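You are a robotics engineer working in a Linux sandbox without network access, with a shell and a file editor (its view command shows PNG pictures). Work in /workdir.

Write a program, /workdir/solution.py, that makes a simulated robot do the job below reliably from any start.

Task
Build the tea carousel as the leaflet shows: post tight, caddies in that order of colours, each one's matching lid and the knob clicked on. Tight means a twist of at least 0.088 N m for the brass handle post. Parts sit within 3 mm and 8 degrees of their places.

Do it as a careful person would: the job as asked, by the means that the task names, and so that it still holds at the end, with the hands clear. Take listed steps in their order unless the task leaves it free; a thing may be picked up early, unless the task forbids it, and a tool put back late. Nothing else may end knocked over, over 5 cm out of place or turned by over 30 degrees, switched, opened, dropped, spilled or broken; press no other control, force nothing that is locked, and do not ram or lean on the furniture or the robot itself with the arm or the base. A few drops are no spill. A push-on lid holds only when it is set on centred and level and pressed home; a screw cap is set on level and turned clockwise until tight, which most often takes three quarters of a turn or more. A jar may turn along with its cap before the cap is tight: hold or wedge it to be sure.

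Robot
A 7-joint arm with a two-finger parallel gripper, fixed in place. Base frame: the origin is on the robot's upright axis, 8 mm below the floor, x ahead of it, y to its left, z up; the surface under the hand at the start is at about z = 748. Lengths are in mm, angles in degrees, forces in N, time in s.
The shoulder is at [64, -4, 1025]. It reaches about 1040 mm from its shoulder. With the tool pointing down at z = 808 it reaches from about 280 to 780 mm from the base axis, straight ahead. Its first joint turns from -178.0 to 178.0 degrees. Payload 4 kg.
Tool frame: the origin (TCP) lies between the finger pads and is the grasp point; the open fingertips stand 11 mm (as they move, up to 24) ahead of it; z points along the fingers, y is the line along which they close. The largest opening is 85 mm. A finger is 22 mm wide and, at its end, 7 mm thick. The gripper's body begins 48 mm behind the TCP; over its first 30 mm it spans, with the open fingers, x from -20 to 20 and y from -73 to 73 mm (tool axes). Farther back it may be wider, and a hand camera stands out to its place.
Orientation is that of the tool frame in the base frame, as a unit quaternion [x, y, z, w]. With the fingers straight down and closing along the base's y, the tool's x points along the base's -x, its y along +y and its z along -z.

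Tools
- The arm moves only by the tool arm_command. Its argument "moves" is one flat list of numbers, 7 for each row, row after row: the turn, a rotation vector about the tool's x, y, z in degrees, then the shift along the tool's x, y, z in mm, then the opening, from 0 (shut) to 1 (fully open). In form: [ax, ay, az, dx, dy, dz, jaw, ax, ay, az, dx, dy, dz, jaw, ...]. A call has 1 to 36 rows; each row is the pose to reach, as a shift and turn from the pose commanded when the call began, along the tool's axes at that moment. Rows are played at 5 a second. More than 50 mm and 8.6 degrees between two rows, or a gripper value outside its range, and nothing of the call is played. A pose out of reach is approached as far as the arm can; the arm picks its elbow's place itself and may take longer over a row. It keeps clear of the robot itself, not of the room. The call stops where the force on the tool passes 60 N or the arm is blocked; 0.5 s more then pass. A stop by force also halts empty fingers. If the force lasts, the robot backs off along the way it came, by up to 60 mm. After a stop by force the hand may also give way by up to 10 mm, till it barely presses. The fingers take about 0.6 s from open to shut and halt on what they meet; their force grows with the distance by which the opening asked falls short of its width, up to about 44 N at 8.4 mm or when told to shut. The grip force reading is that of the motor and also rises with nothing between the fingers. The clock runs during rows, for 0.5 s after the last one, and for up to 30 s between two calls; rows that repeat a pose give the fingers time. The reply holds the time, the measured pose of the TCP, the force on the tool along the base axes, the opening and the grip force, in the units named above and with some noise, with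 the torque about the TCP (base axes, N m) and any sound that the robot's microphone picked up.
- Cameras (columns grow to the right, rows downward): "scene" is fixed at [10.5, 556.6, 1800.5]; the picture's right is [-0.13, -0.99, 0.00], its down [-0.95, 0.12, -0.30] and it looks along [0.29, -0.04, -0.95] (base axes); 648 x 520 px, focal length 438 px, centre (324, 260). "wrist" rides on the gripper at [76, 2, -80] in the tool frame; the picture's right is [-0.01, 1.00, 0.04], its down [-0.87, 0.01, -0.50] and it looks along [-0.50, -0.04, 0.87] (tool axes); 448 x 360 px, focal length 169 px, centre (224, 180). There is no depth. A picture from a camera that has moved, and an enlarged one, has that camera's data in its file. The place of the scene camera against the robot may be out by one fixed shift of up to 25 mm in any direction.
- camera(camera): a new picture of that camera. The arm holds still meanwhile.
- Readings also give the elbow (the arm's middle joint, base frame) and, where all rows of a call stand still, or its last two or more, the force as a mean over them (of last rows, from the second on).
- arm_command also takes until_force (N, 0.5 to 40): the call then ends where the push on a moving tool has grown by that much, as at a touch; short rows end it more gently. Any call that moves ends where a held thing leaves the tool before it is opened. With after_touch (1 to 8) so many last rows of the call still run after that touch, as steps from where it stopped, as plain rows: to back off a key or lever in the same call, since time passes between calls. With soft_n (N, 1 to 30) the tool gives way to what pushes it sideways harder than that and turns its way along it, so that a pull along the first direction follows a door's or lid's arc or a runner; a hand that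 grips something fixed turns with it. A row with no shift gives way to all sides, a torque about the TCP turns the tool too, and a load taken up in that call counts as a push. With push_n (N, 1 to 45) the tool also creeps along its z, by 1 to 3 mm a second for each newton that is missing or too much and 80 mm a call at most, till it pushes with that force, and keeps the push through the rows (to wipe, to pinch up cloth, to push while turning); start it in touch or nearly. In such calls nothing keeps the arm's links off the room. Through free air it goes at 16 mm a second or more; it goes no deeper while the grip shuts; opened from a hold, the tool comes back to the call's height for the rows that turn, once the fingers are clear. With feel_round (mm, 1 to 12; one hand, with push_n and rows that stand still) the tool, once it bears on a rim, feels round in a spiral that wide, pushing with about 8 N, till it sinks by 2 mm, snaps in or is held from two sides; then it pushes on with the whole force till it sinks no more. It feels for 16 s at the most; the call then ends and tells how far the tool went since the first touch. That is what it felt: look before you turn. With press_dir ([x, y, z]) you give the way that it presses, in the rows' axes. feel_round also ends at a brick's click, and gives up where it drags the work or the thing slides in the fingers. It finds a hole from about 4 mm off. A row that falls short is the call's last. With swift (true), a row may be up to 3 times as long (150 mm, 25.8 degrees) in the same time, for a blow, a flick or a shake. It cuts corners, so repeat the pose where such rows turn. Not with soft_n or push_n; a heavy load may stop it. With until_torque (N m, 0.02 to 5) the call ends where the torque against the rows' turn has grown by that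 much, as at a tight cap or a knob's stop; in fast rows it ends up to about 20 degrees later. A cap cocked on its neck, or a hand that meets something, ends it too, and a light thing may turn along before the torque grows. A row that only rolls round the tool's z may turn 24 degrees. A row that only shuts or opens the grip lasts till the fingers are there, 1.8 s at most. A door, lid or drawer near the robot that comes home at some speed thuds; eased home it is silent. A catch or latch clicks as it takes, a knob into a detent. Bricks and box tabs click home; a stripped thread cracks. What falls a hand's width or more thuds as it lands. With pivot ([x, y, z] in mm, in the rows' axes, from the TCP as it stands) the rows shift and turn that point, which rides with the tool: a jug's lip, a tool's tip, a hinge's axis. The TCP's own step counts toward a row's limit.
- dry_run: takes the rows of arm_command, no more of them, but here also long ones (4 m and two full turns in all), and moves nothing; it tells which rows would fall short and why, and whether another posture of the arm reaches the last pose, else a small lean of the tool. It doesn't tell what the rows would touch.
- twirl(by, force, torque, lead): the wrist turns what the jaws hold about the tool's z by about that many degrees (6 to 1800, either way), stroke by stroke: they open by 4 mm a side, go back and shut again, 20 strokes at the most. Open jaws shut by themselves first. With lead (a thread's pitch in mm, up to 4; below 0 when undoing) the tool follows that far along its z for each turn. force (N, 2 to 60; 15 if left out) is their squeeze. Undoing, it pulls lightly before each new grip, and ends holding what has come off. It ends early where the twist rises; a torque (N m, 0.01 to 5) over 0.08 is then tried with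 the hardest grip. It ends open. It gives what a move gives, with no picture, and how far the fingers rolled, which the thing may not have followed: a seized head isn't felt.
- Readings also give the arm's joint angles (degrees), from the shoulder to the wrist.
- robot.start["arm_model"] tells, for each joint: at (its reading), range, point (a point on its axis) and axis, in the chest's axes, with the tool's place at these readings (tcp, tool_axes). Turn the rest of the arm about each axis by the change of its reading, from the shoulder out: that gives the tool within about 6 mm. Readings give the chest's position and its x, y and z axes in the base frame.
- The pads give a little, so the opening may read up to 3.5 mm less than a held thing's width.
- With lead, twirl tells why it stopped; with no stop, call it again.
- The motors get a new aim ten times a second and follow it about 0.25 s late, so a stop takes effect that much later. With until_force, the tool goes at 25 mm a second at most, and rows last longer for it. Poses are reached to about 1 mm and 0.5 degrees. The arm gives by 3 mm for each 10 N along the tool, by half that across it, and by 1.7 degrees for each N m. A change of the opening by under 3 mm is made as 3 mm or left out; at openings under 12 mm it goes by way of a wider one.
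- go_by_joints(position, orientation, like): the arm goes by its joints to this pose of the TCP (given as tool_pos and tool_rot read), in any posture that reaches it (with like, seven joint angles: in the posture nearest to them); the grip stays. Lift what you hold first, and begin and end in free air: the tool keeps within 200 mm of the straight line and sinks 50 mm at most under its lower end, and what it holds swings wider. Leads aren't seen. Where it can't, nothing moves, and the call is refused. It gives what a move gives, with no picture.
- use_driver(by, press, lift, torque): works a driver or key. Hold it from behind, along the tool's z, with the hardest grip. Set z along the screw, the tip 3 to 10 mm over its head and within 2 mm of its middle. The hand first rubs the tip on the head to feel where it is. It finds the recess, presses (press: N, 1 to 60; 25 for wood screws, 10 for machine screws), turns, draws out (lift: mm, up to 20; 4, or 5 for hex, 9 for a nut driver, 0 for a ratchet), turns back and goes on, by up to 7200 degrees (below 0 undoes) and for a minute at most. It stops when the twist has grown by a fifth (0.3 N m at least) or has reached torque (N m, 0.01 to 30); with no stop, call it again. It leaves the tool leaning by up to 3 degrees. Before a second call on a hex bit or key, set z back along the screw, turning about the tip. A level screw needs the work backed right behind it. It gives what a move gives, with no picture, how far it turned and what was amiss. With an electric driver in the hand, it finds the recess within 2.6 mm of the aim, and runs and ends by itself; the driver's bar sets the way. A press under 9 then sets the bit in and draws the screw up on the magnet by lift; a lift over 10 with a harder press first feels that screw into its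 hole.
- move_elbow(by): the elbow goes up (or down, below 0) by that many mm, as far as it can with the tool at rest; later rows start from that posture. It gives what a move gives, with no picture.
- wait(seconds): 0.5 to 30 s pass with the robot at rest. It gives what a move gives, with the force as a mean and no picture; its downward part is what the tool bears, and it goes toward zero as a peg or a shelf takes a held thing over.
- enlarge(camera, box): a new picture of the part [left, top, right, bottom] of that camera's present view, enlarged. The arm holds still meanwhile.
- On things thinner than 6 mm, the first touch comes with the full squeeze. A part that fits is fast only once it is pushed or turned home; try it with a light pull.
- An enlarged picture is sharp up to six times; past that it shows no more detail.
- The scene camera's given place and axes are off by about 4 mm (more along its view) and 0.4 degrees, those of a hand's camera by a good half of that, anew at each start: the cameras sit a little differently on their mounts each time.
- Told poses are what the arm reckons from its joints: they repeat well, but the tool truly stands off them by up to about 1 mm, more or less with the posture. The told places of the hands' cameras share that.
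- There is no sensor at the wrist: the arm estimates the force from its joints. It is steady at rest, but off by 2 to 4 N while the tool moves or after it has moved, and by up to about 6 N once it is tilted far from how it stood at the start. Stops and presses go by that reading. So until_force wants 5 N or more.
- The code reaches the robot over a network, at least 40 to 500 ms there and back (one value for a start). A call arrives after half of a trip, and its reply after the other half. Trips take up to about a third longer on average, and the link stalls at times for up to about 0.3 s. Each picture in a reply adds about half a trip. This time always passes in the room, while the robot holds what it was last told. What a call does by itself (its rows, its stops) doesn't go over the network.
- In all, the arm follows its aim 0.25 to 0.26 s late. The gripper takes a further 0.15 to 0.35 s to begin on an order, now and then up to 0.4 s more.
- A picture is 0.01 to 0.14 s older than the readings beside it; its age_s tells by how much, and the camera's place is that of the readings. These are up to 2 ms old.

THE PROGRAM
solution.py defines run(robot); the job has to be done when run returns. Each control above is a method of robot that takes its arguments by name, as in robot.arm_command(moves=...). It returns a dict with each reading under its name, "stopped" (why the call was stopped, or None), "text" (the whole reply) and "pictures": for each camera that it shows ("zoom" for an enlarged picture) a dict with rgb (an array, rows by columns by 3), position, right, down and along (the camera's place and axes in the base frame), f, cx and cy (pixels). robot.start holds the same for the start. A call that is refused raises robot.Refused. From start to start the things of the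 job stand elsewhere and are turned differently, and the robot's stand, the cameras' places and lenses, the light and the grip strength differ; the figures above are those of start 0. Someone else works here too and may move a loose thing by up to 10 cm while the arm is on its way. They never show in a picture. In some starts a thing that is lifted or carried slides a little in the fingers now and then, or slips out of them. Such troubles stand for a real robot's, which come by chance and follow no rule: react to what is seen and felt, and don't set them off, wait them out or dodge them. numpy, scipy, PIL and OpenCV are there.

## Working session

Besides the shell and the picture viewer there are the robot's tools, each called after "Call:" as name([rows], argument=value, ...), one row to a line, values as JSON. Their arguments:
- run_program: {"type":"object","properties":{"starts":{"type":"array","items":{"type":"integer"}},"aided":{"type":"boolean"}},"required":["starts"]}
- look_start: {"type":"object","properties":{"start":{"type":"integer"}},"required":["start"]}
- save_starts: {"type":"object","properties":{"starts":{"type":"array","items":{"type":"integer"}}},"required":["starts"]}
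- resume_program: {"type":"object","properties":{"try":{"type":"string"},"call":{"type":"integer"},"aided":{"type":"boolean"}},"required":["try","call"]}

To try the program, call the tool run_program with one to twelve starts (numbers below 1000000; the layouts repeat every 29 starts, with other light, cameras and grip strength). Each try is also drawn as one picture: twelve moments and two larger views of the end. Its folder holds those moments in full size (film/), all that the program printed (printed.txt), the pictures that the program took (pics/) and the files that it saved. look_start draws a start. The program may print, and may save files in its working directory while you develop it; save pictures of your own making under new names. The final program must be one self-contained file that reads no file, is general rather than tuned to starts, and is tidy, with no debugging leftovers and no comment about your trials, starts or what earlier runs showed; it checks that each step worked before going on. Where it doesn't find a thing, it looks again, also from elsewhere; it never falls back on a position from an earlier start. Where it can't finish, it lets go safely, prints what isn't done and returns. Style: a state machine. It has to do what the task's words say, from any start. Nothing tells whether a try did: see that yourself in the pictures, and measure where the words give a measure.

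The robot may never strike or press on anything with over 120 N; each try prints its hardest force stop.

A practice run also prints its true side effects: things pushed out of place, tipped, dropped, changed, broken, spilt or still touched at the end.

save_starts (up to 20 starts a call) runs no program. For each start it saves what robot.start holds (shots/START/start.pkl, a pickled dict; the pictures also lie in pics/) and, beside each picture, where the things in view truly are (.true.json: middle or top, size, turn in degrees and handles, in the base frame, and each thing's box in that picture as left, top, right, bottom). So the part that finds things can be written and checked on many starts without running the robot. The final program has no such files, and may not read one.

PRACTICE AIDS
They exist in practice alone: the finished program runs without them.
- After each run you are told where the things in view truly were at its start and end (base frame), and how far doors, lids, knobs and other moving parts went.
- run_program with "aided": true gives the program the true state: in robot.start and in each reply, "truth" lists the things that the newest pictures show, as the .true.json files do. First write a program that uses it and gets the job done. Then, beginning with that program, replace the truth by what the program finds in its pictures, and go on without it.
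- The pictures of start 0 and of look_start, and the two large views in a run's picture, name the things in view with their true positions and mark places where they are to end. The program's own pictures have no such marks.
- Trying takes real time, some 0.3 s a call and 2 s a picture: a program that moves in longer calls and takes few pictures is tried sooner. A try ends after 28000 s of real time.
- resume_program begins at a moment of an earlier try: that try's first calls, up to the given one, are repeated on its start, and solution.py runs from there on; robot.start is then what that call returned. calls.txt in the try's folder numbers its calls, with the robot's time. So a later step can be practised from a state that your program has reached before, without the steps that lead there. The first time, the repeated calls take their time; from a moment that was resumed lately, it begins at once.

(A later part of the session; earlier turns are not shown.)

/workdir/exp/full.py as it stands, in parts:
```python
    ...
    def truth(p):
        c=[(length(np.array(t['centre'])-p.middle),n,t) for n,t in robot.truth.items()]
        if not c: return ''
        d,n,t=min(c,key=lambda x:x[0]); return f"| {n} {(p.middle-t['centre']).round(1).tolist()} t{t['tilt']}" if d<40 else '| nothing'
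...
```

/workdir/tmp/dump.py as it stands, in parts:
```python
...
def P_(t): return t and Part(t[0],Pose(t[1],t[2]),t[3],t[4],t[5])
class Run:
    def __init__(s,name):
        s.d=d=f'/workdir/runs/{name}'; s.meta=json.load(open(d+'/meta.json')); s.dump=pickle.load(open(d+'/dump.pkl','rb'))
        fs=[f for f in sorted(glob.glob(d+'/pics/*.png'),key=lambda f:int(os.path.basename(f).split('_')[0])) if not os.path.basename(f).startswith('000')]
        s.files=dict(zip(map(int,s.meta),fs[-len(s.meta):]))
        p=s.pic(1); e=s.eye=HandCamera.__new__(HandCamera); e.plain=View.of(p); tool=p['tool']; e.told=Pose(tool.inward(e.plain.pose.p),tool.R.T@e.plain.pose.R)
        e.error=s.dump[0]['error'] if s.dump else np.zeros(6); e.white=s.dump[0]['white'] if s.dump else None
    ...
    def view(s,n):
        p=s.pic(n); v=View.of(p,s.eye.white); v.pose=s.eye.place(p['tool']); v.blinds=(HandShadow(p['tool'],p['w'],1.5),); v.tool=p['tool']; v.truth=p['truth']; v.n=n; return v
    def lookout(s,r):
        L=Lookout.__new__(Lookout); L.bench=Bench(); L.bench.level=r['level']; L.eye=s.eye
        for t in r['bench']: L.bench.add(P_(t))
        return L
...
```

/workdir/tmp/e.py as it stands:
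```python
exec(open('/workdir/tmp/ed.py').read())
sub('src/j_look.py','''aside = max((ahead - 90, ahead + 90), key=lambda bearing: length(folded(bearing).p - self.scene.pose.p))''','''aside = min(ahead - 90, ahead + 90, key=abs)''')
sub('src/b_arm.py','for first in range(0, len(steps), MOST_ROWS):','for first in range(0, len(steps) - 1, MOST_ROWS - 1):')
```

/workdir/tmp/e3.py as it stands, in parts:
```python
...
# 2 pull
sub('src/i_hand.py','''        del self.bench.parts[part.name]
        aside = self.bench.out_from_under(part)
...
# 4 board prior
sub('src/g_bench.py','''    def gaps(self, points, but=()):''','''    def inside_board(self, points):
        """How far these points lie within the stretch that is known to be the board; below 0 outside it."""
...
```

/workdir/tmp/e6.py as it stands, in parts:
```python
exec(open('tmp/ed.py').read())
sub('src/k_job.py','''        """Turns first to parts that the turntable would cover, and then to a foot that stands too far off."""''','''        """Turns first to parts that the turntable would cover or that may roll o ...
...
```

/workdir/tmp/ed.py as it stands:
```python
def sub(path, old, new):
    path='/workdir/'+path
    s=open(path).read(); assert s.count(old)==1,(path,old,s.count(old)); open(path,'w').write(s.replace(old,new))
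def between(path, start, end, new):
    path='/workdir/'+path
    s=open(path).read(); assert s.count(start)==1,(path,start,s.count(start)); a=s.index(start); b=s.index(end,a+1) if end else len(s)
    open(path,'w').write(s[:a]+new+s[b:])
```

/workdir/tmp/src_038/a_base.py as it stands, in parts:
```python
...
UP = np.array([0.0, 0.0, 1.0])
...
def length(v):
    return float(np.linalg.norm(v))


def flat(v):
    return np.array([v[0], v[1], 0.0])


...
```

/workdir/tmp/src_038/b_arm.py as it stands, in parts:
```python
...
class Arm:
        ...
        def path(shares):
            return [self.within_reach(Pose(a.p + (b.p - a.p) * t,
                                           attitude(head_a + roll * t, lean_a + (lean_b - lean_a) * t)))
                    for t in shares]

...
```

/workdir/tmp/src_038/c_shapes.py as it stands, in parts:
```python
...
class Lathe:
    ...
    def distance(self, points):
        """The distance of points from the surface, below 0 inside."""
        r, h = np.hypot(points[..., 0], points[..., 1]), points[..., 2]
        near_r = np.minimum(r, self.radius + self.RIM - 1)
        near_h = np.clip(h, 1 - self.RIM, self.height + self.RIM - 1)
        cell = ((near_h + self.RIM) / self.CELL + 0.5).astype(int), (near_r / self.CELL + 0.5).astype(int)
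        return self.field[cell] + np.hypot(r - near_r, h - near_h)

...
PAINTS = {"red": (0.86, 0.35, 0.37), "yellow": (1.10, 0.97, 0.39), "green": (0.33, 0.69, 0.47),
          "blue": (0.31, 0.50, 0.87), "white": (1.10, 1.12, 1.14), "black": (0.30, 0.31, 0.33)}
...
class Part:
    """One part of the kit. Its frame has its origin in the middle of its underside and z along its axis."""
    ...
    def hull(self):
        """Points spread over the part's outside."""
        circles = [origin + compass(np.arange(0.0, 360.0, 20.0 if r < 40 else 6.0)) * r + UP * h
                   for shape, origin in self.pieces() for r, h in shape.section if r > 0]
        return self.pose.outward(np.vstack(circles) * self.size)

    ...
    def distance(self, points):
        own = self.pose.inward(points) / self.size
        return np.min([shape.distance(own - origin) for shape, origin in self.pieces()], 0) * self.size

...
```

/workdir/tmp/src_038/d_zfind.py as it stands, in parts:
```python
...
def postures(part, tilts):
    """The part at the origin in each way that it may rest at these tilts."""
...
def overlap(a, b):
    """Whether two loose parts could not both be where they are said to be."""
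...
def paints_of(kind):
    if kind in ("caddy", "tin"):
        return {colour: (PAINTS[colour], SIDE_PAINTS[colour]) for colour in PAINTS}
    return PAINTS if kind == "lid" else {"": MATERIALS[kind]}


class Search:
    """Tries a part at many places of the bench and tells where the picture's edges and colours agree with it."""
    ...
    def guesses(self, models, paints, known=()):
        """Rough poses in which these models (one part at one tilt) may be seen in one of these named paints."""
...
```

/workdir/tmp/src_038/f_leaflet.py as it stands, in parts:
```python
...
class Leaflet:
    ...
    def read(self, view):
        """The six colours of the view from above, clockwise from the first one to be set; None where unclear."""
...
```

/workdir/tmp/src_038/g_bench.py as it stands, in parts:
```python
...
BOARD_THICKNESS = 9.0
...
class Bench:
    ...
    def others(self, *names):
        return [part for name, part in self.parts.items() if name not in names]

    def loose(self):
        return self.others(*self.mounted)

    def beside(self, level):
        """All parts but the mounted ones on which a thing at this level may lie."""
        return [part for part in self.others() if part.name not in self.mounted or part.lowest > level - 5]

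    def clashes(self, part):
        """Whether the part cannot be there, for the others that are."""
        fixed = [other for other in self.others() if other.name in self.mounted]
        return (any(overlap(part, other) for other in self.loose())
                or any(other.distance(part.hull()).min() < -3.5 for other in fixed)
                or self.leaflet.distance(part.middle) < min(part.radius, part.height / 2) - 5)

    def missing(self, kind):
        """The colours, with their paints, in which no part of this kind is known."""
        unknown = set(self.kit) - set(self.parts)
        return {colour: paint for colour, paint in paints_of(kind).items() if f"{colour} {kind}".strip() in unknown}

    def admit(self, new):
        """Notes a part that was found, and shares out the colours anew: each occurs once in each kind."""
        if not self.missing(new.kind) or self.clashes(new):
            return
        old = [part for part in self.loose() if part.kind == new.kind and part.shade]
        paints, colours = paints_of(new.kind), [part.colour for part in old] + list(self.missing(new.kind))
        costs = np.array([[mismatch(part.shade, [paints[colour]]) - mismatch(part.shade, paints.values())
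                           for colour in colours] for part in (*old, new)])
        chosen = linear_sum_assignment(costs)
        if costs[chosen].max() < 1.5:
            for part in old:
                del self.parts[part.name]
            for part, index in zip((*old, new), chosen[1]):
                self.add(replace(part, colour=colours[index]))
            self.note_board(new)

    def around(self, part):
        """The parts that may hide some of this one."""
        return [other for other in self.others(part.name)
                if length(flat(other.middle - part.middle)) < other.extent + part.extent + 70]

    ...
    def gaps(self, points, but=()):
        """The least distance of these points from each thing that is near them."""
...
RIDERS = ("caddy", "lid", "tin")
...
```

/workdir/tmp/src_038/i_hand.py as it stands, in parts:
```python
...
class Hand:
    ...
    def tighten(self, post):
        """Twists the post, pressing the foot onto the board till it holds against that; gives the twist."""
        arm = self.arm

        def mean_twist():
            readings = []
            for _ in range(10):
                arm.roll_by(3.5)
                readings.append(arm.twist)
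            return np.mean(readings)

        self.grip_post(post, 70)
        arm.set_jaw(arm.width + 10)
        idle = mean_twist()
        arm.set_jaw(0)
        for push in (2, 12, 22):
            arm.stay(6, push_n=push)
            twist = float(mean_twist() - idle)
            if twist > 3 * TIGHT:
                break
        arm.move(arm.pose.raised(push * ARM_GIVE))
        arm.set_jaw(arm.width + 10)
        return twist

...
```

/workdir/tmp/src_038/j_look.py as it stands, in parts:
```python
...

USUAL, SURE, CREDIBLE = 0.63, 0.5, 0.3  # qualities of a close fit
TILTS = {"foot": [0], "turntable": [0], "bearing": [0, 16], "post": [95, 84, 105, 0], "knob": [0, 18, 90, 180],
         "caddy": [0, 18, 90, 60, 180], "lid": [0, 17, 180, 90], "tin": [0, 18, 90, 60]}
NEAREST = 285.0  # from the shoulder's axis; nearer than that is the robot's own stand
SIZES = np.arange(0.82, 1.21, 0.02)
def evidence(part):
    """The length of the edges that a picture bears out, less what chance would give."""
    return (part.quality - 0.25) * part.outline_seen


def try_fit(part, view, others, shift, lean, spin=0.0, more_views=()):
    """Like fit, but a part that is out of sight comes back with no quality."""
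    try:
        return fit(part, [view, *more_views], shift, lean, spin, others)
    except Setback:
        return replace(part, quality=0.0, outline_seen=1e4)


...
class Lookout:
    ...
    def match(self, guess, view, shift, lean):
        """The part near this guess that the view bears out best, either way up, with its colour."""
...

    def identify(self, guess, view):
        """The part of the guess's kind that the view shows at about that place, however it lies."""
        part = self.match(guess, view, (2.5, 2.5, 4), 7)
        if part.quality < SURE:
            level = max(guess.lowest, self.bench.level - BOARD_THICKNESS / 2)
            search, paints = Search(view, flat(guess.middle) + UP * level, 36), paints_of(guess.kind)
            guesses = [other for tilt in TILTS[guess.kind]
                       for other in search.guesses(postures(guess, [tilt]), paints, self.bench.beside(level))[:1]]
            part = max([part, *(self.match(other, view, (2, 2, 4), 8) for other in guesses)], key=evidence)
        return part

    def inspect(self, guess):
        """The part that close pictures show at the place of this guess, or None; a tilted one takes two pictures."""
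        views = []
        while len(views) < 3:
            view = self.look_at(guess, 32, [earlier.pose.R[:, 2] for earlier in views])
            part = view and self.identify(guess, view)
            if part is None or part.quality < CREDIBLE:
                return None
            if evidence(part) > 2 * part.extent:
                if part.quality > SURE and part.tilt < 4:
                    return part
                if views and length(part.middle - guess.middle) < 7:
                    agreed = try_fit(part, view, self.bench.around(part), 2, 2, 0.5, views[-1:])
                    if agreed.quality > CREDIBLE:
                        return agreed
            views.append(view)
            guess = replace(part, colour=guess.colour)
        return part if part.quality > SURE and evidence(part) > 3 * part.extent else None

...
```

```bash
cd /workdir && python3 - <<'E'
exec(open('tmp/ed.py').read())
between('src/g_bench.py','    def clashes(self, part):','    def missing(self, kind):','''    def clashes(self, part):
        """Whether the part cannot be there, for the others that are."""
        fixed = [other for other in self.others() if other.name in self.mounted]
        return (any(overlap(part, other) for other in self.loose())
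                or any(other.distance(part.hull()).min() < -3.5 for other in fixed)
                or any(length(other.middle - part.middle) < 8 for other in fixed if other.kind in RIDERS)
                or self.leaflet.distance(part.middle) < min(part.radius, part.height / 2) - 5)

    def bears(self, part):
        """Whether the part rests on the bench or on other parts, neither sunk into it nor in the air."""
        height = part.lowest - self.level
        return height > -BOARD_THICKNESS - 10 and (height < 15 or self.gaps(part.hull()).min() < 8)

''')
sub('src/g_bench.py','if not self.missing(new.kind) or self.clashes(new):','if not self.missing(new.kind) or self.clashes(new) or not self.bears(new):')
between('src/j_look.py','    def identify(self, guess, view):','    def inspect(self, guess):','''    def identify(self, guess, view):
        """The part that the view shows at about the guess's place, however it lies, be it of a kind that looks alike."""
        part = self.match(guess, view, (2.5, 2.5, 4), 7)
        if part.quality > SURE and self.bench.bears(part):
            return part
        level = max(guess.lowest, self.bench.level - BOARD_THICKNESS / 2)
        search, found = Search(view, flat(guess.middle) + UP * level, 36), [part]
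        rivals = [kind for kind in LOOKALIKES if guess.kind in LOOKALIKES and self.bench.missing(kind)]
        for kind in sorted({guess.kind, *rivals}):
            for tilt in TILTS[kind]:
                models = postures(Part(kind, guess.pose, guess.size), [tilt])
                found += [self.match(other, view, (2, 2, 4), 8)
                          for other in search.guesses(models, paints_of(kind), self.bench.beside(level))[:1]]
        return max(found, key=evidence)

''')
sub('src/j_look.py','NEAREST = 285.0','LOOKALIKES = ("caddy", "tin", "lid", "bearing", "knob")\nNEAREST = 285.0')
E
cat tmp/lib.py | head -30
cat > tmp/t_id.py <<'E'
exec(open('/workdir/tmp/dump.py').read())
import time
for name in sys.argv[1:]:
    R=Run(name)
    for r in R.dump:
        if r['what']!='id': continue
        old=P_(r['res']); g=P_(r['guess'])
        L=R.lookout(r); L.bench.kit=["foot","bearing","turntable","post","knob"]+[f'{c} {k}' for k in('caddy','lid') for c in PAINTS]
        T=L.bench.parts.get('turntable')
        if T and T.lowest>r['level']+15: L.bench.mounted=[p.name for p in L.bench.others() if length(flat(p.middle-T.middle))<70]
        if old.quality>SURE and L.bench.bears(old): continue
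        if g.kind not in LOOKALIKES: continue
        v=R.view(r['n']); o2=try_fit(old,v,L.bench.around(old),.3,.3); v.gain=float(np.clip(old.quality/max(o2.quality,.01),1,1.5))
        t=time.time(); p=L.identify(g,v); t=time.time()-t
        c=[(length(np.array(x['centre'])-p.middle),n) for n,x in v.truth.items()]
        d,n=min(c) if c else (99,'')
        print(name,r['n'],f'old {old.name} q{old.quality:.2f} e{evidence(old):.0f} h{old.lowest-r["level"]:.0f} | new {p.name} q{p.quality:.2f} e{evidence(p):.0f} h{p.lowest-r["level"]:.0f} t{p.tilt:.0f} | {n if d<40 else "-"} {d:.0f} | {t:.0f}s',flush=True)
E
export OMP_NUM_THREADS=1; (python3 tmp/t_id.py 037_start87 037_start91 037_start98 037_start99 037_start100 > tmp/id1.txt 2>&1 &) ; timeout 560 python3 tmp/t_id.py 037_start102 037_start117 037_start119 037_start124 037_start131 > tmp/id2.txt 2>&1; cat tmp/id1.txt tmp/id2.txt | sed 's/037_start//'
```

```text
import glob,json,os,sys,pickle
for f in sorted(glob.glob('/workdir/src/*.py')): exec(compile(open(f).read(),f,'exec'))
from PIL import Image
def load_pic(f):
    d=json.load(open(f[:-4]+'.json')); d={k:np.array(v) if isinstance(v,list) else v for k,v in d.items()}
    d['rgb']=np.array(Image.open(f).convert('RGB')); d['file']=f; return d
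def load_run(d):
    d=f'/workdir/runs/{d}' if os.path.isdir(f'/workdir/runs/{d}') else sorted(glob.glob(f'/workdir/runs/{d}*'))[0]
    meta=json.load(open(d+'/meta.json')); fs=[f for f in sorted(glob.glob(d+'/pics/*.png'),key=lambda f:int(os.path.basename(f).split('_')[0])) if not os.path.basename(f).startswith('000')]
    out=[]
    for (n,m),f in zip(meta.items(),fs[-len(meta):]):
        p=load_pic(f); p.update(n=int(n),cam=m['cam'],tool=Pose(np.array(m['pos']),Rotation.from_quat(m['rot']).as_matrix()),w=m['w'],truth={t['name']:t for t in m['truth'] or []}); out.append(p)
    return out
def montage(ims,cols,out):
    w=max(i.shape[1] for i in ims);h=max(i.shape[0] for i in ims)
    m=np.zeros((h*((len(ims)+cols-1)//cols),w*cols,3),np.uint8)
    for k,i in enumerate(ims): m[(k//cols)*h:(k//cols)*h+i.shape[0],(k%cols)*w:(k%cols)*w+i.shape[1]]=i if i.ndim==3 else i[...,None]
    Image.fromarray(m).save('/workdir/tmp/'+out)
def draw(view,parts,others=(),k=2,crop=None,names=False,spacing=1.5):
    im=cv2.resize(np.clip(view.rgb,0,255).astype('u1'),None,fx=k,fy=k,interpolation=cv2.INTER_CUBIC if k>=1 else cv2.INTER_AREA)
    for p in parts:
        pts,_=p.outline(view,[o for o in others if o is not p],max(spacing,3*view.pixel_size(p.middle)/k))
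        for u in (view.project(pts)+.5)*k-.5:
            x,y=np.round(u).astype(int); im[y:y+1+(k>=2),x:x+1+(k>=2)]=(255,0,255) if p.colour!='red' else (0,255,255)
        if names:
            u=(view.project(p.middle)*k).astype(int); cv2.putText(im,f'{p.name} {p.quality:.2f}',(int(u[0])-40,int(u[1])),0,.4,(0,255,0))
    return im
def upright(kind,c,s,colour=''):
    return Part(kind,Pose(np.array(c,float)-UP*SHAPES[kind].height*s/2,np.eye(3)),s,colour)
87 40 old black caddy q0.37 e0 h-6 | new black lid q0.58 e122 h-3 t0 | - 88 | 9s
87 42 old black caddy q0.39 e0 h-1 | new black lid q0.61 e132 h-3 t0 | - 88 | 9s
87 44 old black caddy q0.38 e0 h-2 | new black lid q0.65 e148 h-3 t0 | - 87 | 9s
91 39 old black caddy q0.36 e0 h-6 | new black lid q0.58 e122 h-3 t0 | - 71 | 9s
91 41 old black caddy q0.37 e0 h-11 | new black lid q0.60 e130 h-3 t0 | - 72 | 9s
91 43 old black caddy q0.30 e0 h-1 | new black lid q0.62 e139 h-3 t1 | - 71 | 9s
91 45 old green caddy q0.36 e0 h-6 | new green lid q0.65 e148 h-2 t0 | green caddy lid 2 | 7s
91 47 old green caddy q0.38 e0 h-12 | new green lid q0.66 e152 h-3 t1 | green caddy lid 2 | 8s
91 49 old green caddy q0.34 e0 h-1 | new green lid q0.65 e147 h-3 t1 | green caddy lid 2 | 8s
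91 61 old white lid q0.29 e0 h-12 | new white caddy q0.62 e251 h-2 t0 | white tea caddy 1 | 9s
91 76 old white caddy q0.37 e0 h-2 | new white caddy q0.37 e77 h-2 t64 | - 178 | 4s
91 78 old white caddy q0.37 e0 h-5 | new white caddy q0.37 e72 h-5 t111 | - 173 | 4s
91 80 old white caddy q0.38 e0 h-9 | new white caddy q0.38 e78 h-9 t114 | - 173 | 4s
98 29 old white caddy q0.18 e-0 h3 | new white lid q0.27 e7 h-5 t91 | yellow tea caddy 33 | 8s
98 39 old blue caddy q0.36 e0 h-4 | new blue lid q0.59 e127 h-12 t14 | blue caddy lid 2 | 9s
98 41 old black caddy q0.29 e0 h-11 | new blue lid q0.71 e172 h-12 t14 | blue caddy lid 2 | 9s
98 43 old black caddy q0.37 e0 h-4 | new black lid q0.59 e126 h-4 t0 | - 76 | 9s
98 45 old black caddy q0.35 e0 h-5 | new black lid q0.58 e124 h-4 t0 | - 75 | 9s
98 47 old black caddy q0.37 e0 h-12 | new black lid q0.61 e136 h-4 t0 | - 76 | 9s
98 73 old white caddy q0.13 e-0 h-9 | new white caddy q0.13 e-40 h-9 t131 | yellow tea caddy 39 | 5s
99 100 old bearing q0.03 e-0 h-3 | new bearing q0.03 e-76 h-3 t2 | - 53 | 0s
117 40 old blue caddy q0.37 e0 h-14 | new blue lid q0.61 e122 h-2 t0 | blue caddy lid 1 | 7s
117 42 old blue caddy q0.42 e0 h-19 | new blue lid q0.69 e162 h-3 t0 | blue caddy lid 1 | 8s
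117 44 old blue caddy q0.18 e-0 h-2 | new blue lid q0.71 e169 h-3 t0 | blue caddy lid 1 | 7s
117 46 old black caddy q0.15 e-0 h-2 | new knob q0.15 e-32 h-5 t27 | - 109 | 6s
117 58 old white lid q0.12 e-0 h-5 | new knob q0.12 e-38 h-3 t91 | - 49 | 9s
117 88 old white caddy q0.25 e-0 h-5 | new white caddy q0.25 e-2 h-5 t10 | yellow tea caddy 25 | 4s
119 41 old red caddy q0.38 e0 h-15 | new red lid q0.69 e162 h-3 t1 | red caddy lid 1 | 8s
119 43 old red caddy q0.40 e0 h-16 | new red lid q0.69 e165 h-4 t1 | red caddy lid 2 | 8s
119 45 old red caddy q0.40 e0 h-15 | new red lid q0.74 e180 h-3 t1 | red caddy lid 2 | 8s
119 47 old white caddy q0.45 e0 h-13 | new white lid q0.67 e157 h-10 t0 | white caddy lid 1 | 9s
119 49 old white caddy q0.42 e0 h-12 | new white lid q0.67 e156 h-10 t1 | white caddy lid 1 | 9s
119 51 old white caddy q0.42 e0 h-16 | new white lid q0.69 e164 h-10 t1 | white caddy lid 1 | 9s
124 38 old red caddy q0.38 e0 h-15 | new red lid q0.65 e147 h-2 t1 | red caddy lid 1 | 8s
124 40 old red caddy q0.35 e0 h-1 | new red lid q0.65 e149 h-3 t0 | red caddy lid 1 | 8s
124 42 old red caddy q0.38 e0 h-7 | new red lid q0.71 e171 h-3 t1 | red caddy lid 1 | 8s
124 44 old green caddy q0.39 e0 h-12 | new green lid q0.67 e155 h-4 t1 | green caddy lid 2 | 7s
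124 46 old green caddy q0.33 e0 h-16 | new green lid q0.65 e149 h-3 t0 | green caddy lid 2 | 8s
124 48 old green caddy q0.33 e0 h-19 | new green lid q0.63 e141 h-3 t1 | green caddy lid 2 | 7s
124 50 old white caddy q0.15 e-0 h-5 | new white lid q0.73 e177 h-10 t18 | white caddy lid 1 | 8s
124 77 old black caddy q0.27 e0 h-9 | new black caddy q0.27 e12 h-9 t176 | - 103 | 5s
124 83 old white caddy q0.20 e-0 h-7 | new white caddy q0.20 e-25 h-7 t105 | - 168 | 4s
124 102 old white caddy q0.08 e-0 h-3 | new white caddy q0.08 e-83 h-3 t178 | - 47 | 4s
```

```bash
cd /workdir && cat > tmp/t_q.py <<'E'
exec(open('/workdir/tmp/dump.py').read())
from collections import defaultdict
good=defaultdict(list); bad=defaultdict(list); hs=defaultdict(list)
for d in sorted(glob.glob('runs/03[67]_*')+glob.glob('runs/026_*')):
    if not os.path.exists(d+'/dump.pkl'): continue
    meta=json.load(open(d+'/meta.json'))
    for r in pickle.load(open(d+'/dump.pkl','rb')):
        if r['what']!='id': continue
        p=P_(r['res']); T=meta[str(r['n'])]['truth'] or []
        key={'caddy':'tea caddy','lid':'lid'}.get(p.kind,p.kind)
        ok=any(key in t['name'] and length(np.array(t['centre'])-p.middle)<8 for t in T) or (p.name=='black lid' and p.quality>.5)
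        (good if ok else bad)[p.kind].append((round(p.quality,2),d[5:].replace('_start','/'),r['n'],round(p.tilt)))
        if ok: hs[p.kind].append(round(p.lowest-r['level']))
for k in good:
    print(k,len(good[k]),'h',min(hs[k]),sorted(hs[k])[-3:]); print('  worst good',sorted(good[k])[:7]); print('  best bad',sorted(bad[k])[::-1][:7])
E
python3 tmp/t_q.py
```

```text
turntable 42 h -4 [-2, -2, -2]
  worst good [(0.39, '036/102', 29, 0), (0.4, '036/102', 27, 0), (0.49, '026/66', 28, 0), (0.49, '026/66', 30, 0), (0.49, '037/100', 30, 0), (0.49, '037/131', 28, 0), (0.5, '026/71', 27, 0)]
  best bad []
caddy 319 h -13 [37, 38, 43]
  worst good [(0.36, '026/73', 1083, 59), (0.46, '036/102', 44, 15), (0.47, '026/73', 1077, 178), (0.49, '036/102', 42, 15), (0.52, '026/71', 35, 1), (0.52, '026/71', 37, 1), (0.52, '036/102', 33, 0)]
  best bad [(0.68, '026/70', 40, 141), (0.66, '026/73', 1079, 179), (0.57, '036/88', 76, 165), (0.52, '036/87', 985, 146), (0.51, '036/87', 903, 91), (0.5, '037/131', 43, 16), (0.5, '037/124', 75, 155)]
lid 220 h -13 [-1, -1, 43]
  worst good [(0.17, '026/73', 1081, 21), (0.48, '036/102', 46, 0), (0.49, '036/102', 54, 0), (0.52, '026/65', 59, 161), (0.52, '036/102', 48, 1), (0.52, '036/102', 50, 0), (0.52, '036/102', 56, 1)]
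  best bad [(0.57, '026/69', 63, 103), (0.55, '026/60', 52, 81), (0.54, '026/69', 61, 75), (0.53, '026/69', 59, 76), (0.51, '036/97', 440, 85), (0.49, '036/97', 444, 75), (0.49, '036/102', 60, 18)]
bearing 44 h -11 [-1, -1, -1]
  worst good [(0.59, '036/102', 481, 0), (0.61, '036/102', 64, 0), (0.61, '036/102', 246, 0), (0.61, '036/102', 354, 0), (0.61, '036/102', 699, 0), (0.62, '036/102', 579, 0), (0.63, '026/63', 55, 0)]
  best bad [(0.28, '036/93', 87, 5), (0.03, '037/99', 100, 2), (0.03, '026/70', 132, 3)]
knob 36 h -12 [-2, -2, -2]
  worst good [(0.51, '036/102', 66, 0), (0.6, '026/69', 68, 0), (0.62, '026/60', 60, 0), (0.62, '036/95', 73, 0), (0.62, '037/98', 66, 0), (0.64, '026/62', 56, 0), (0.64, '036/92', 245, 0)]
  best bad [(0.07, '036/92', 228, 3), (0.01, '036/87', 241, 4)]
post 388 h -13 [-2, -2, -1]
  worst good [(0.33, '036/102', 281, 95), (0.36, '036/102', 86, 96), (0.37, '036/102', 130, 95), (0.37, '036/102', 162, 95), (0.37, '036/102', 377, 95), (0.37, '036/102', 723, 95), (0.38, '036/102', 489, 95)]
  best bad [(0.26, '036/102', 423, 76), (0.26, '036/102', 315, 97), (0.25, '036/102', 543, 90), (0.25, '036/102', 441, 75), (0.25, '036/102', 431, 90), (0.25, '036/102', 323, 90), (0.24, '036/102', 797, 75)]
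foot 3 h 0 [0, 0, 0]
  worst good [(0.6, '037/131', 127, 0), (0.61, '037/102', 120, 0), (0.65, '026/73', 128, 0)]
  best bad []
```

```bash
cd /workdir && python3 - <<'E'
exec(open('tmp/ed.py').read())
sub('src/j_look.py','USUAL, SURE, CREDIBLE = 0.63, 0.5, 0.3','USUAL, SURE, LIKELY, CREDIBLE = 0.63, 0.5, 0.43, 0.3')
sub('src/j_look.py','            if evidence(part) > 2 * part.extent:\n','            if evidence(part) > 2 * part.extent and (part.quality > LIKELY or part.kind not in LOOKALIKES):\n')
sub('src/j_look.py','''"""The part that the view shows at about the guess's place, however it lies, be it of a kind that looks alike."""''','''"""The part that the view shows at about the guess's place: of its kind or a like one, however it lies."""''')
sub('src/i_hand.py','''        idle = mean_twist()
''','''        idle, twist = mean_twist(), 0.0
''')
sub('src/i_hand.py','twist = float(mean_twist() - idle)','twist = max(twist, float(mean_twist() - idle))')
sub('src/i_hand.py','''"""Twists the post, pressing the foot onto the board till it holds against that; gives the twist."""''','''"""Twists the post, pressing the foot onto the board till it holds against that; gives the hardest twist."""''')
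E
python3 build.py && python3 tmp/lint.py; python3 build.py exp/full.py
```

```text
undefined run {'setback'}
2430 lines
```

Call:
run_program(starts=[17,45,46,47,48,49,50,51,52,53], aided=true)

```text
start 17: the program ran to its end; ended at 1481 s after 670 calls; force stops 0; side effects: none; picture: runs/039_start17/film.png
truly, at the start (base frame, mm): marble carousel foot middle [242.0, 549.0, 784.0], turned -30.0 degrees; steel bearing middle [-42.0, 642.0, 744.0], turned -8.0 degrees; wooden turntable middle [110.0, 712.0, 762.0], turned -25.0 degrees; blue tea caddy middle [338.0, 266.0, 771.0], turned -54.0 degrees; yellow tea caddy middle [423.0, 292.0, 771.0], turned -167.0 degrees; green tea caddy middle [502.0, 444.0, 771.0], turned 95.0 degrees; red tea caddy middle [324.0, 659.0, 771.0], turned -155.0 degrees; white tea caddy middle [468.0, 366.0, 771.0], turned 140.0 degrees; black tea caddy middle [585.0, 338.0, 767.0], turned -157.0 degrees; brass handle post middle [-4.0, 567.0, 748.0], turned -99.0 degrees; wooden knob middle [292.0, 699.0, 756.0], turned -109.0 degrees; blue caddy lid middle [416.0, 401.0, 748.0], turned 53.0 degrees; yellow caddy lid middle [220.0, 377.0, 748.0], turned 94.0 degrees; green caddy lid middle [275.0, 305.0, 748.0], turned -114.0 degrees; red caddy lid middle [395.0, 573.0, 748.0], turned -142.0 degrees; white caddy lid middle [456.0, 257.0, 748.0], turned 135.0 degrees
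truly, at the end (base frame, mm): wooden turntable middle [241.0, 550.0, 791.0], turned 134.0 degrees; blue tea caddy middle [197.0, 597.0, 807.0], turned -84.0 degrees; yellow tea caddy middle [179.0, 536.0, 807.0], turned -77.0 degrees; green tea caddy middle [223.0, 490.0, 807.0], turned 109.0 degrees; red tea caddy middle [285.0, 505.0, 807.0], turned -36.0 degrees; white tea caddy middle [302.0, 565.0, 807.0], turned 169.0 degrees; black tea caddy middle [260.0, 611.0, 807.0], turned 96.0 degrees; brass handle post middle [242.0, 550.0, 856.0], turned 59.0 degrees; wooden knob middle [242.0, 550.0, 902.0], turned -99.0 degrees; blue caddy lid middle [197.0, 597.0, 836.0], turned -159.0 degrees; yellow caddy lid middle [179.0, 536.0, 836.0], turned 137.0 degrees; green caddy lid middle [223.0, 490.0, 836.0], turned 122.0 degrees; red caddy lid middle [285.0, 506.0, 837.0], turned 21.0 degrees; white caddy lid middle [302.0, 565.0, 836.0], turned -153.0 degrees; black caddy lid middle [260.0, 611.0, 836.0], turned 54.0 degrees; tea carousel board middle [248.0, 532.0, 736.0], turned -48.0 degrees
Colours, clockwise from above: green, yellow, blue, black, white, red
The post took a twist of 0.35 N m.
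The carousel is built.

start 45: the program ran to its end; ended at 1551 s after 679 calls; force stops 0; side effects: none; picture: runs/039_start45/film.png
truly, at the start (base frame, mm): marble carousel foot middle [285.0, 555.0, 784.0], turned 34.0 degrees; steel bearing middle [74.0, 651.0, 748.0], turned 62.0 degrees; wooden turntable middle [169.0, 736.0, 764.0], turned -96.0 degrees; green tea caddy middle [608.0, 270.0, 756.0], turned 36.0 degrees; yellow tea caddy middle [536.0, 391.0, 772.0], turned -36.0 degrees; blue tea caddy middle [419.0, 504.0, 772.0], turned 66.0 degrees; red tea caddy middle [409.0, 252.0, 772.0], turned -109.0 degrees; white tea caddy middle [264.0, 416.0, 772.0], turned 17.0 degrees; black tea caddy middle [411.0, 597.0, 772.0], turned -11.0 degrees; brass handle post middle [133.0, 579.0, 781.0], turned -7.0 degrees; wooden knob middle [152.0, 511.0, 758.0], turned -16.0 degrees; green caddy lid middle [484.0, 546.0, 751.0], turned -128.0 degrees; yellow caddy lid middle [540.0, 190.0, 743.0], turned 175.0 degrees; blue caddy lid middle [566.0, 501.0, 750.0], turned 22.0 degrees; red caddy lid middle [623.0, 370.0, 751.0], turned -110.0 degrees; white caddy lid middle [483.0, 145.0, 743.0], turned -38.0 degrees
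truly, at the end (base frame, mm): wooden turntable middle [286.0, 558.0, 790.0], turned 132.0 degrees; green tea caddy middle [247.0, 602.0, 805.0], turned -120.0 degrees; yellow tea caddy middle [229.0, 547.0, 805.0], turned 35.0 degrees; blue tea caddy middle [269.0, 504.0, 805.0], turned -171.0 degrees; red tea caddy middle [325.0, 516.0, 805.0], turned 113.0 degrees; white tea caddy middle [343.0, 570.0, 805.0], turned 60.0 degrees; black tea caddy middle [304.0, 614.0, 805.0], turned -163.0 degrees; brass handle post middle [287.0, 558.0, 849.0], turned -152.0 degrees; wooden knob middle [287.0, 558.0, 892.0], turned -46.0 degrees; green caddy lid middle [247.0, 602.0, 831.0], turned -175.0 degrees; yellow caddy lid middle [229.0, 547.0, 831.0], turned -141.0 degrees; blue caddy lid middle [269.0, 504.0, 831.0], turned 68.0 degrees; red caddy lid middle [325.0, 516.0, 831.0], turned 139.0 degrees; white caddy lid middle [343.0, 570.0, 831.0], turned 3.0 degrees; black caddy lid middle [304.0, 614.0, 831.0], turned -76.0 degrees; tea carousel board middle [322.0, 530.0, 740.0], turned -47.0 degrees
Colours, clockwise from above: blue, yellow, green, black, white, red
The post took a twist of 0.63 N m.
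The carousel is built.

start 46: the program ran to its end; ended at 1502 s after 710 calls; force stops 0; side effects: none; picture: runs/039_start46/film.png
truly, at the start (base frame, mm): marble carousel foot middle [242.0, 549.0, 784.0], turned -30.0 degrees; steel bearing middle [-42.0, 642.0, 744.0], turned -8.0 degrees; wooden turntable middle [110.0, 712.0, 762.0], turned -25.0 degrees; blue tea caddy middle [338.0, 266.0, 771.0], turned -54.0 degrees; yellow tea caddy middle [423.0, 292.0, 771.0], turned -167.0 degrees; green tea caddy middle [502.0, 444.0, 771.0], turned 95.0 degrees; red tea caddy middle [324.0, 659.0, 771.0], turned -155.0 degrees; white tea caddy middle [468.0, 366.0, 771.0], turned 140.0 degrees; black tea caddy middle [589.0, 335.0, 766.0], turned -157.0 degrees; brass handle post middle [-5.0, 564.0, 748.0], turned -99.0 degrees; wooden knob middle [292.0, 699.0, 756.0], turned -109.0 degrees; blue caddy lid middle [416.0, 401.0, 748.0], turned 53.0 degrees; yellow caddy lid middle [220.0, 377.0, 748.0], turned 94.0 degrees; green caddy lid middle [275.0, 305.0, 748.0], turned -114.0 degrees; red caddy lid middle [395.0, 573.0, 748.0], turned -142.0 degrees; white caddy lid middle [456.0, 257.0, 748.0], turned 135.0 degrees
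truly, at the end (base frame, mm): wooden turntable middle [243.0, 553.0, 791.0], turned -30.0 degrees; blue tea caddy middle [189.0, 521.0, 807.0], turned -174.0 degrees; yellow tea caddy middle [244.0, 490.0, 807.0], turned -4.0 degrees; green tea caddy middle [298.0, 523.0, 807.0], turned -174.0 degrees; red tea caddy middle [298.0, 585.0, 807.0], turned 8.0 degrees; white tea caddy middle [243.0, 616.0, 807.0], turned -116.0 degrees; black tea caddy middle [188.0, 584.0, 807.0], turned -9.0 degrees; brass handle post middle [243.0, 553.0, 856.0], turned 129.0 degrees; wooden knob middle [243.0, 553.0, 902.0], turned -47.0 degrees; blue caddy lid middle [189.0, 521.0, 836.0], turned -69.0 degrees; yellow caddy lid middle [244.0, 490.0, 836.0], turned 15.0 degrees; green caddy lid middle [298.0, 523.0, 836.0], turned -84.0 degrees; red caddy lid middle [298.0, 585.0, 836.0], turned 81.0 degrees; white caddy lid middle [243.0, 616.0, 836.0], turned 91.0 degrees; black caddy lid middle [188.0, 584.0, 836.0], turned 139.0 degrees; tea carousel board middle [248.0, 533.0, 736.0], turned -48.0 degrees
Colours, clockwise from above: green, yellow, blue, black, white, red
The post took a twist of 0.42 N m.
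The carousel is built.

start 47: the program ran to its end; ended at 1927 s after 785 calls; force stops 0; side effects: none; picture: runs/039_start47/film.png
truly, at the start (base frame, mm): marble carousel foot middle [334.0, 560.0, 802.0], turned -49.0 degrees; steel bearing middle [65.0, 662.0, 761.0], turned 147.0 degrees; wooden turntable middle [186.0, 784.0, 780.0], turned 71.0 degrees; red tea caddy middle [504.0, 297.0, 788.0], turned 134.0 degrees; yellow tea caddy middle [525.0, 478.0, 788.0], turned -105.0 degrees; green tea caddy middle [449.0, 498.0, 788.0], turned 6.0 degrees; blue tea caddy middle [657.0, 359.0, 771.0], turned -143.0 degrees; white tea caddy middle [467.0, 629.0, 788.0], turned -142.0 degrees; black tea caddy middle [548.0, 603.0, 786.0], turned -128.0 degrees; brass handle post middle [290.0, 430.0, 769.0], turned 142.0 degrees; wooden knob middle [224.0, 489.0, 773.0], turned -118.0 degrees; red caddy lid middle [361.0, 696.0, 765.0], turned 5.0 degrees; yellow caddy lid middle [419.0, 362.0, 765.0], turned -59.0 degrees; green caddy lid middle [489.0, 194.0, 756.0], turned 36.0 degrees; blue caddy lid middle [343.0, 367.0, 765.0], turned -56.0 degrees; white caddy lid middle [382.0, 298.0, 765.0], turned 121.0 degrees
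truly, at the end (base frame, mm): wooden turntable middle [335.0, 563.0, 809.0], turned -150.0 degrees; red tea caddy middle [391.0, 530.0, 826.0], turned -68.0 degrees; yellow tea caddy middle [392.0, 594.0, 826.0], turned 154.0 degrees; green tea caddy middle [336.0, 628.0, 826.0], turned -16.0 degrees; blue tea caddy middle [279.0, 595.0, 826.0], turned -56.0 degrees; white tea caddy middle [279.0, 531.0, 826.0], turned -160.0 degrees; black tea caddy middle [334.0, 498.0, 826.0], turned 20.0 degrees; brass handle post middle [334.0, 563.0, 875.0], turned -42.0 degrees; wooden knob middle [334.0, 563.0, 922.0], turned -121.0 degrees; red caddy lid middle [391.0, 530.0, 855.0], turned -67.0 degrees; yellow caddy lid middle [392.0, 594.0, 855.0], turned -89.0 degrees; green caddy lid middle [336.0, 628.0, 855.0], turned 34.0 degrees; blue caddy lid middle [279.0, 595.0, 855.0], turned 108.0 degrees; white caddy lid middle [279.0, 531.0, 855.0], turned 152.0 degrees; black caddy lid middle [334.0, 498.0, 855.0], turned 105.0 degrees; tea carousel board middle [307.0, 579.0, 753.0], turned -46.0 degrees
Colours, clockwise from above: green, yellow, red, black, white, blue
The post took a twist of 0.31 N m.
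The carousel is built.

start 48: the program ran to its end; ended at 1399 s after 650 calls; force stops 0; side effects: none; picture: runs/039_start48/film.png
truly, at the start (base frame, mm): marble carousel foot middle [369.0, 500.0, 796.0], turned 39.0 degrees; steel bearing middle [39.0, 644.0, 758.0], turned -18.0 degrees; wooden turntable middle [253.0, 636.0, 775.0], turned -53.0 degrees; blue tea caddy middle [537.0, 133.0, 774.0], turned -27.0 degrees; yellow tea caddy middle [613.0, 205.0, 774.0], turned 8.0 degrees; red tea caddy middle [665.0, 292.0, 774.0], turned -126.0 degrees; green tea caddy middle [495.0, 429.0, 783.0], turned 110.0 degrees; white tea caddy middle [412.0, 353.0, 783.0], turned -130.0 degrees; black tea caddy middle [138.0, 414.0, 778.0], turned 93.0 degrees; brass handle post middle [240.0, 437.0, 765.0], turned 29.0 degrees; wooden knob middle [254.0, 318.0, 769.0], turned 124.0 degrees; blue caddy lid middle [359.0, 210.0, 761.0], turned -19.0 degrees; yellow caddy lid middle [498.0, 247.0, 761.0], turned -25.0 degrees; red caddy lid middle [556.0, 313.0, 761.0], turned -37.0 degrees; green caddy lid middle [335.0, 318.0, 761.0], turned 151.0 degrees; white caddy lid middle [462.0, 81.0, 752.0], turned -19.0 degrees
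truly, at the end (base frame, mm): wooden turntable middle [369.0, 503.0, 803.0], turned -2.0 degrees; blue tea caddy middle [340.0, 558.0, 818.0], turned -56.0 degrees; yellow tea caddy middle [308.0, 506.0, 818.0], turned 21.0 degrees; red tea caddy middle [337.0, 453.0, 818.0], turned 156.0 degrees; green tea caddy middle [398.0, 451.0, 818.0], turned -72.0 degrees; white tea caddy middle [430.0, 502.0, 818.0], turned -147.0 degrees; black tea caddy middle [401.0, 555.0, 818.0], turned 89.0 degrees; brass handle post middle [369.0, 503.0, 864.0], turned 73.0 degrees; wooden knob middle [369.0, 503.0, 909.0], turned 52.0 degrees; blue caddy lid middle [340.0, 558.0, 845.0], turned 39.0 degrees; yellow caddy lid middle [308.0, 506.0, 845.0], turned -99.0 degrees; red caddy lid middle [337.0, 453.0, 847.0], turned 111.0 degrees; green caddy lid middle [398.0, 451.0, 847.0], turned 124.0 degrees; white caddy lid middle [430.0, 502.0, 845.0], turned 39.0 degrees; black caddy lid middle [401.0, 555.0, 845.0], turned 32.0 degrees; tea carousel board middle [324.0, 457.0, 749.0], turned -52.0 degrees
Colours, clockwise from above: red, yellow, blue, black, white, green
The post took a twist of 0.71 N m.
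The carousel is built.

start 49: the program ran to its end; ended at 1716 s after 722 calls; force stops 0; side effects: none; picture: runs/039_start49/film.png
truly, at the start (base frame, mm): marble carousel foot middle [612.0, 375.0, 785.0], turned 29.0 degrees; steel bearing middle [395.0, 613.0, 743.0], turned -23.0 degrees; wooden turntable middle [536.0, 565.0, 763.0], turned -34.0 degrees; green tea caddy middle [537.0, -31.0, 763.0], turned -93.0 degrees; yellow tea caddy middle [650.0, 141.0, 771.0], turned -167.0 degrees; red tea caddy middle [487.0, 207.0, 771.0], turned 144.0 degrees; blue tea caddy middle [427.0, 141.0, 771.0], turned 7.0 degrees; white tea caddy middle [695.0, 234.0, 771.0], turned -146.0 degrees; black tea caddy middle [688.0, 73.0, 771.0], turned -125.0 degrees; brass handle post middle [425.0, 442.0, 752.0], turned -88.0 degrees; wooden knob middle [357.0, 554.0, 756.0], turned 44.0 degrees; green caddy lid middle [550.0, 266.0, 747.0], turned -101.0 degrees; yellow caddy lid middle [620.0, -13.0, 739.0], turned -14.0 degrees; red caddy lid middle [379.0, 314.0, 747.0], turned -162.0 degrees; blue caddy lid middle [447.0, 14.0, 745.0], turned 0.0 degrees; white caddy lid middle [420.0, 204.0, 747.0], turned 172.0 degrees
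truly, at the end (base frame, mm): wooden turntable middle [613.0, 376.0, 793.0], turned 134.0 degrees; green tea caddy middle [659.0, 327.0, 810.0], turned -69.0 degrees; yellow tea caddy middle [677.0, 391.0, 810.0], turned 66.0 degrees; red tea caddy middle [632.0, 439.0, 810.0], turned 49.0 degrees; blue tea caddy middle [567.0, 424.0, 810.0], turned 50.0 degrees; white tea caddy middle [548.0, 361.0, 810.0], turned 91.0 degrees; black tea caddy middle [593.0, 312.0, 810.0], turned 67.0 degrees; brass handle post middle [613.0, 375.0, 860.0], turned -169.0 degrees; wooden knob middle [613.0, 375.0, 909.0], turned -108.0 degrees; green caddy lid middle [659.0, 327.0, 840.0], turned -42.0 degrees; yellow caddy lid middle [677.0, 391.0, 840.0], turned -119.0 degrees; red caddy lid middle [632.0, 439.0, 840.0], turned 137.0 degrees; blue caddy lid middle [567.0, 424.0, 840.0], turned 105.0 degrees; white caddy lid middle [548.0, 361.0, 840.0], turned -130.0 degrees; black caddy lid middle [593.0, 312.0, 840.0], turned -177.0 degrees; tea carousel board middle [533.0, 356.0, 735.0], turned -85.0 degrees
Colours, clockwise from above: red, yellow, green, black, white, blue
The post took a twist of 0.48 N m.
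The carousel is built.

start 50: the simulator could not run this start; take another

start 51: the program ran to its end; ended at 1766 s after 706 calls; force stops 0; side effects: none; picture: runs/039_start51/film.png
truly, at the start (base frame, mm): marble carousel foot middle [255.0, 632.0, 790.0], turned -33.0 degrees; steel bearing middle [-87.0, 684.0, 753.0], turned -122.0 degrees; wooden turntable middle [92.0, 835.0, 770.0], turned -19.0 degrees; green tea caddy middle [379.0, 240.0, 769.0], turned 110.0 degrees; yellow tea caddy middle [473.0, 438.0, 778.0], turned -106.0 degrees; blue tea caddy middle [404.0, 592.0, 778.0], turned -149.0 degrees; red tea caddy middle [528.0, 510.0, 778.0], turned 164.0 degrees; white tea caddy middle [410.0, 403.0, 778.0], turned -145.0 degrees; black tea caddy middle [587.0, 421.0, 769.0], turned -68.0 degrees; brass handle post middle [6.0, 573.0, 756.0], turned -78.0 degrees; wooden knob middle [96.0, 563.0, 764.0], turned 15.0 degrees; green caddy lid middle [294.0, 524.0, 757.0], turned -161.0 degrees; yellow caddy lid middle [191.0, 475.0, 757.0], turned 73.0 degrees; blue caddy lid middle [369.0, 462.0, 757.0], turned -119.0 degrees; red caddy lid middle [540.0, 362.0, 748.0], turned 164.0 degrees; white caddy lid middle [183.0, 425.0, 753.0], turned 136.0 degrees
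truly, at the end (base frame, mm): wooden turntable middle [256.0, 634.0, 797.0], turned 109.0 degrees; green tea caddy middle [314.0, 622.0, 812.0], turned 173.0 degrees; yellow tea caddy middle [295.0, 678.0, 812.0], turned -153.0 degrees; blue tea caddy middle [237.0, 690.0, 812.0], turned -165.0 degrees; red tea caddy middle [198.0, 645.0, 812.0], turned 166.0 degrees; white tea caddy middle [217.0, 590.0, 812.0], turned -51.0 degrees; black tea caddy middle [275.0, 578.0, 812.0], turned -140.0 degrees; brass handle post middle [256.0, 634.0, 856.0], turned -86.0 degrees; wooden knob middle [256.0, 634.0, 900.0], turned -72.0 degrees; green caddy lid middle [314.0, 622.0, 838.0], turned -142.0 degrees; yellow caddy lid middle [295.0, 678.0, 838.0], turned 167.0 degrees; blue caddy lid middle [237.0, 690.0, 838.0], turned -177.0 degrees; red caddy lid middle [198.0, 646.0, 839.0], turned 19.0 degrees; white caddy lid middle [217.0, 590.0, 839.0], turned -67.0 degrees; black caddy lid middle [274.0, 578.0, 839.0], turned -37.0 degrees; tea carousel board middle [223.0, 610.0, 745.0], turned -40.0 degrees
Colours, clockwise from above: blue, yellow, green, black, white, red
The post took a twist of 0.29 N m.
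Setback in PICK (red caddy): the red caddy is not where it was expected
The carousel is built.

start 52: the program ran to its end; ended at 1955 s after 824 calls; force stops 0; side effects: none; picture: runs/039_start52/film.png
truly, at the start (base frame, mm): marble carousel foot middle [268.0, 579.0, 799.0], turned -44.0 degrees; steel bearing middle [-79.0, 772.0, 757.0], turned -172.0 degrees; wooden turntable middle [153.0, 785.0, 778.0], turned 179.0 degrees; green tea caddy middle [246.0, 382.0, 786.0], turned 80.0 degrees; yellow tea caddy middle [588.0, 359.0, 777.0], turned 108.0 degrees; blue tea caddy middle [366.0, 550.0, 786.0], turned 127.0 degrees; red tea caddy middle [404.0, 433.0, 786.0], turned 173.0 degrees; white tea caddy middle [333.0, 755.0, 769.0], turned 126.0 degrees; black tea caddy middle [465.0, 244.0, 777.0], turned 26.0 degrees; brass handle post middle [7.0, 647.0, 767.0], turned -72.0 degrees; wooden knob middle [66.0, 677.0, 772.0], turned 92.0 degrees; green caddy lid middle [114.0, 531.0, 764.0], turned 150.0 degrees; yellow caddy lid middle [403.0, 192.0, 755.0], turned 111.0 degrees; blue caddy lid middle [159.0, 448.0, 764.0], turned 34.0 degrees; red caddy lid middle [481.0, 539.0, 761.0], turned 37.0 degrees; white caddy lid middle [521.0, 426.0, 764.0], turned 110.0 degrees
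truly, at the end (base frame, mm): wooden turntable middle [267.0, 580.0, 805.0], turned 141.0 degrees; green tea caddy middle [314.0, 542.0, 821.0], turned -156.0 degrees; yellow tea caddy middle [324.0, 602.0, 821.0], turned 36.0 degrees; blue tea caddy middle [277.0, 641.0, 821.0], turned 176.0 degrees; red tea caddy middle [219.0, 620.0, 821.0], turned 178.0 degrees; white tea caddy middle [209.0, 559.0, 821.0], turned -63.0 degrees; black tea caddy middle [257.0, 520.0, 821.0], turned 104.0 degrees; brass handle post middle [266.0, 581.0, 867.0], turned -19.0 degrees; wooden knob middle [266.0, 581.0, 912.0], turned 91.0 degrees; green caddy lid middle [314.0, 542.0, 848.0], turned 23.0 degrees; yellow caddy lid middle [324.0, 602.0, 848.0], turned -1.0 degrees; blue caddy lid middle [277.0, 641.0, 848.0], turned -78.0 degrees; red caddy lid middle [219.0, 620.0, 848.0], turned 16.0 degrees; white caddy lid middle [209.0, 559.0, 848.0], turned -122.0 degrees; black caddy lid middle [257.0, 520.0, 848.0], turned 74.0 degrees; tea carousel board middle [246.0, 576.0, 752.0], turned -51.0 degrees
Colours, clockwise from above: blue, yellow, green, black, white, red
The post took a twist of 0.42 N m.
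The carousel is built.

start 53: the program ran to its end; ended at 1654 s after 731 calls; force stops 0; side effects: none; picture: runs/039_start53/film.png
truly, at the start (base frame, mm): marble carousel foot middle [401.0, 643.0, 795.0], turned 106.0 degrees; steel bearing middle [68.0, 766.0, 759.0], turned 152.0 degrees; wooden turntable middle [221.0, 803.0, 776.0], turned -59.0 degrees; blue tea caddy middle [547.0, 516.0, 783.0], turned 66.0 degrees; yellow tea caddy middle [458.0, 200.0, 774.0], turned -20.0 degrees; green tea caddy middle [684.0, 356.0, 774.0], turned -26.0 degrees; red tea caddy middle [569.0, 287.0, 774.0], turned 72.0 degrees; white tea caddy middle [268.0, 459.0, 783.0], turned -149.0 degrees; black tea caddy middle [465.0, 438.0, 783.0], turned 146.0 degrees; brass handle post middle [127.0, 590.0, 762.0], turned 136.0 degrees; wooden knob middle [149.0, 641.0, 770.0], turned 118.0 degrees; blue caddy lid middle [218.0, 547.0, 762.0], turned -154.0 degrees; yellow caddy lid middle [392.0, 267.0, 759.0], turned -35.0 degrees; green caddy lid middle [388.0, 453.0, 762.0], turned 124.0 degrees; red caddy lid middle [496.0, 255.0, 760.0], turned 139.0 degrees; white caddy lid middle [504.0, 339.0, 762.0], turned -113.0 degrees
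truly, at the end (base frame, mm): wooden turntable middle [377.0, 599.0, 801.0], turned 47.0 degrees; blue tea caddy middle [433.0, 585.0, 816.0], turned 97.0 degrees; yellow tea caddy middle [416.0, 641.0, 816.0], turned 83.0 degrees; green tea caddy middle [360.0, 654.0, 816.0], turned -118.0 degrees; red tea caddy middle [320.0, 611.0, 816.0], turned 145.0 degrees; white tea caddy middle [338.0, 557.0, 816.0], turned 95.0 degrees; black tea caddy middle [393.0, 544.0, 816.0], turned 99.0 degrees; brass handle post middle [376.0, 599.0, 860.0], turned 57.0 degrees; wooden knob middle [376.0, 599.0, 902.0], turned -130.0 degrees; blue caddy lid middle [433.0, 585.0, 842.0], turned -31.0 degrees; yellow caddy lid middle [416.0, 641.0, 842.0], turned -60.0 degrees; green caddy lid middle [360.0, 654.0, 842.0], turned -99.0 degrees; red caddy lid middle [320.0, 611.0, 842.0], turned -127.0 degrees; white caddy lid middle [338.0, 557.0, 842.0], turned 132.0 degrees; black caddy lid middle [393.0, 544.0, 842.0], turned -59.0 degrees; tea carousel board middle [344.0, 589.0, 751.0], turned -51.0 degrees
Colours, clockwise from above: green, yellow, blue, black, white, red
The post took a twist of 0.34 N m.
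The carousel is built.
```

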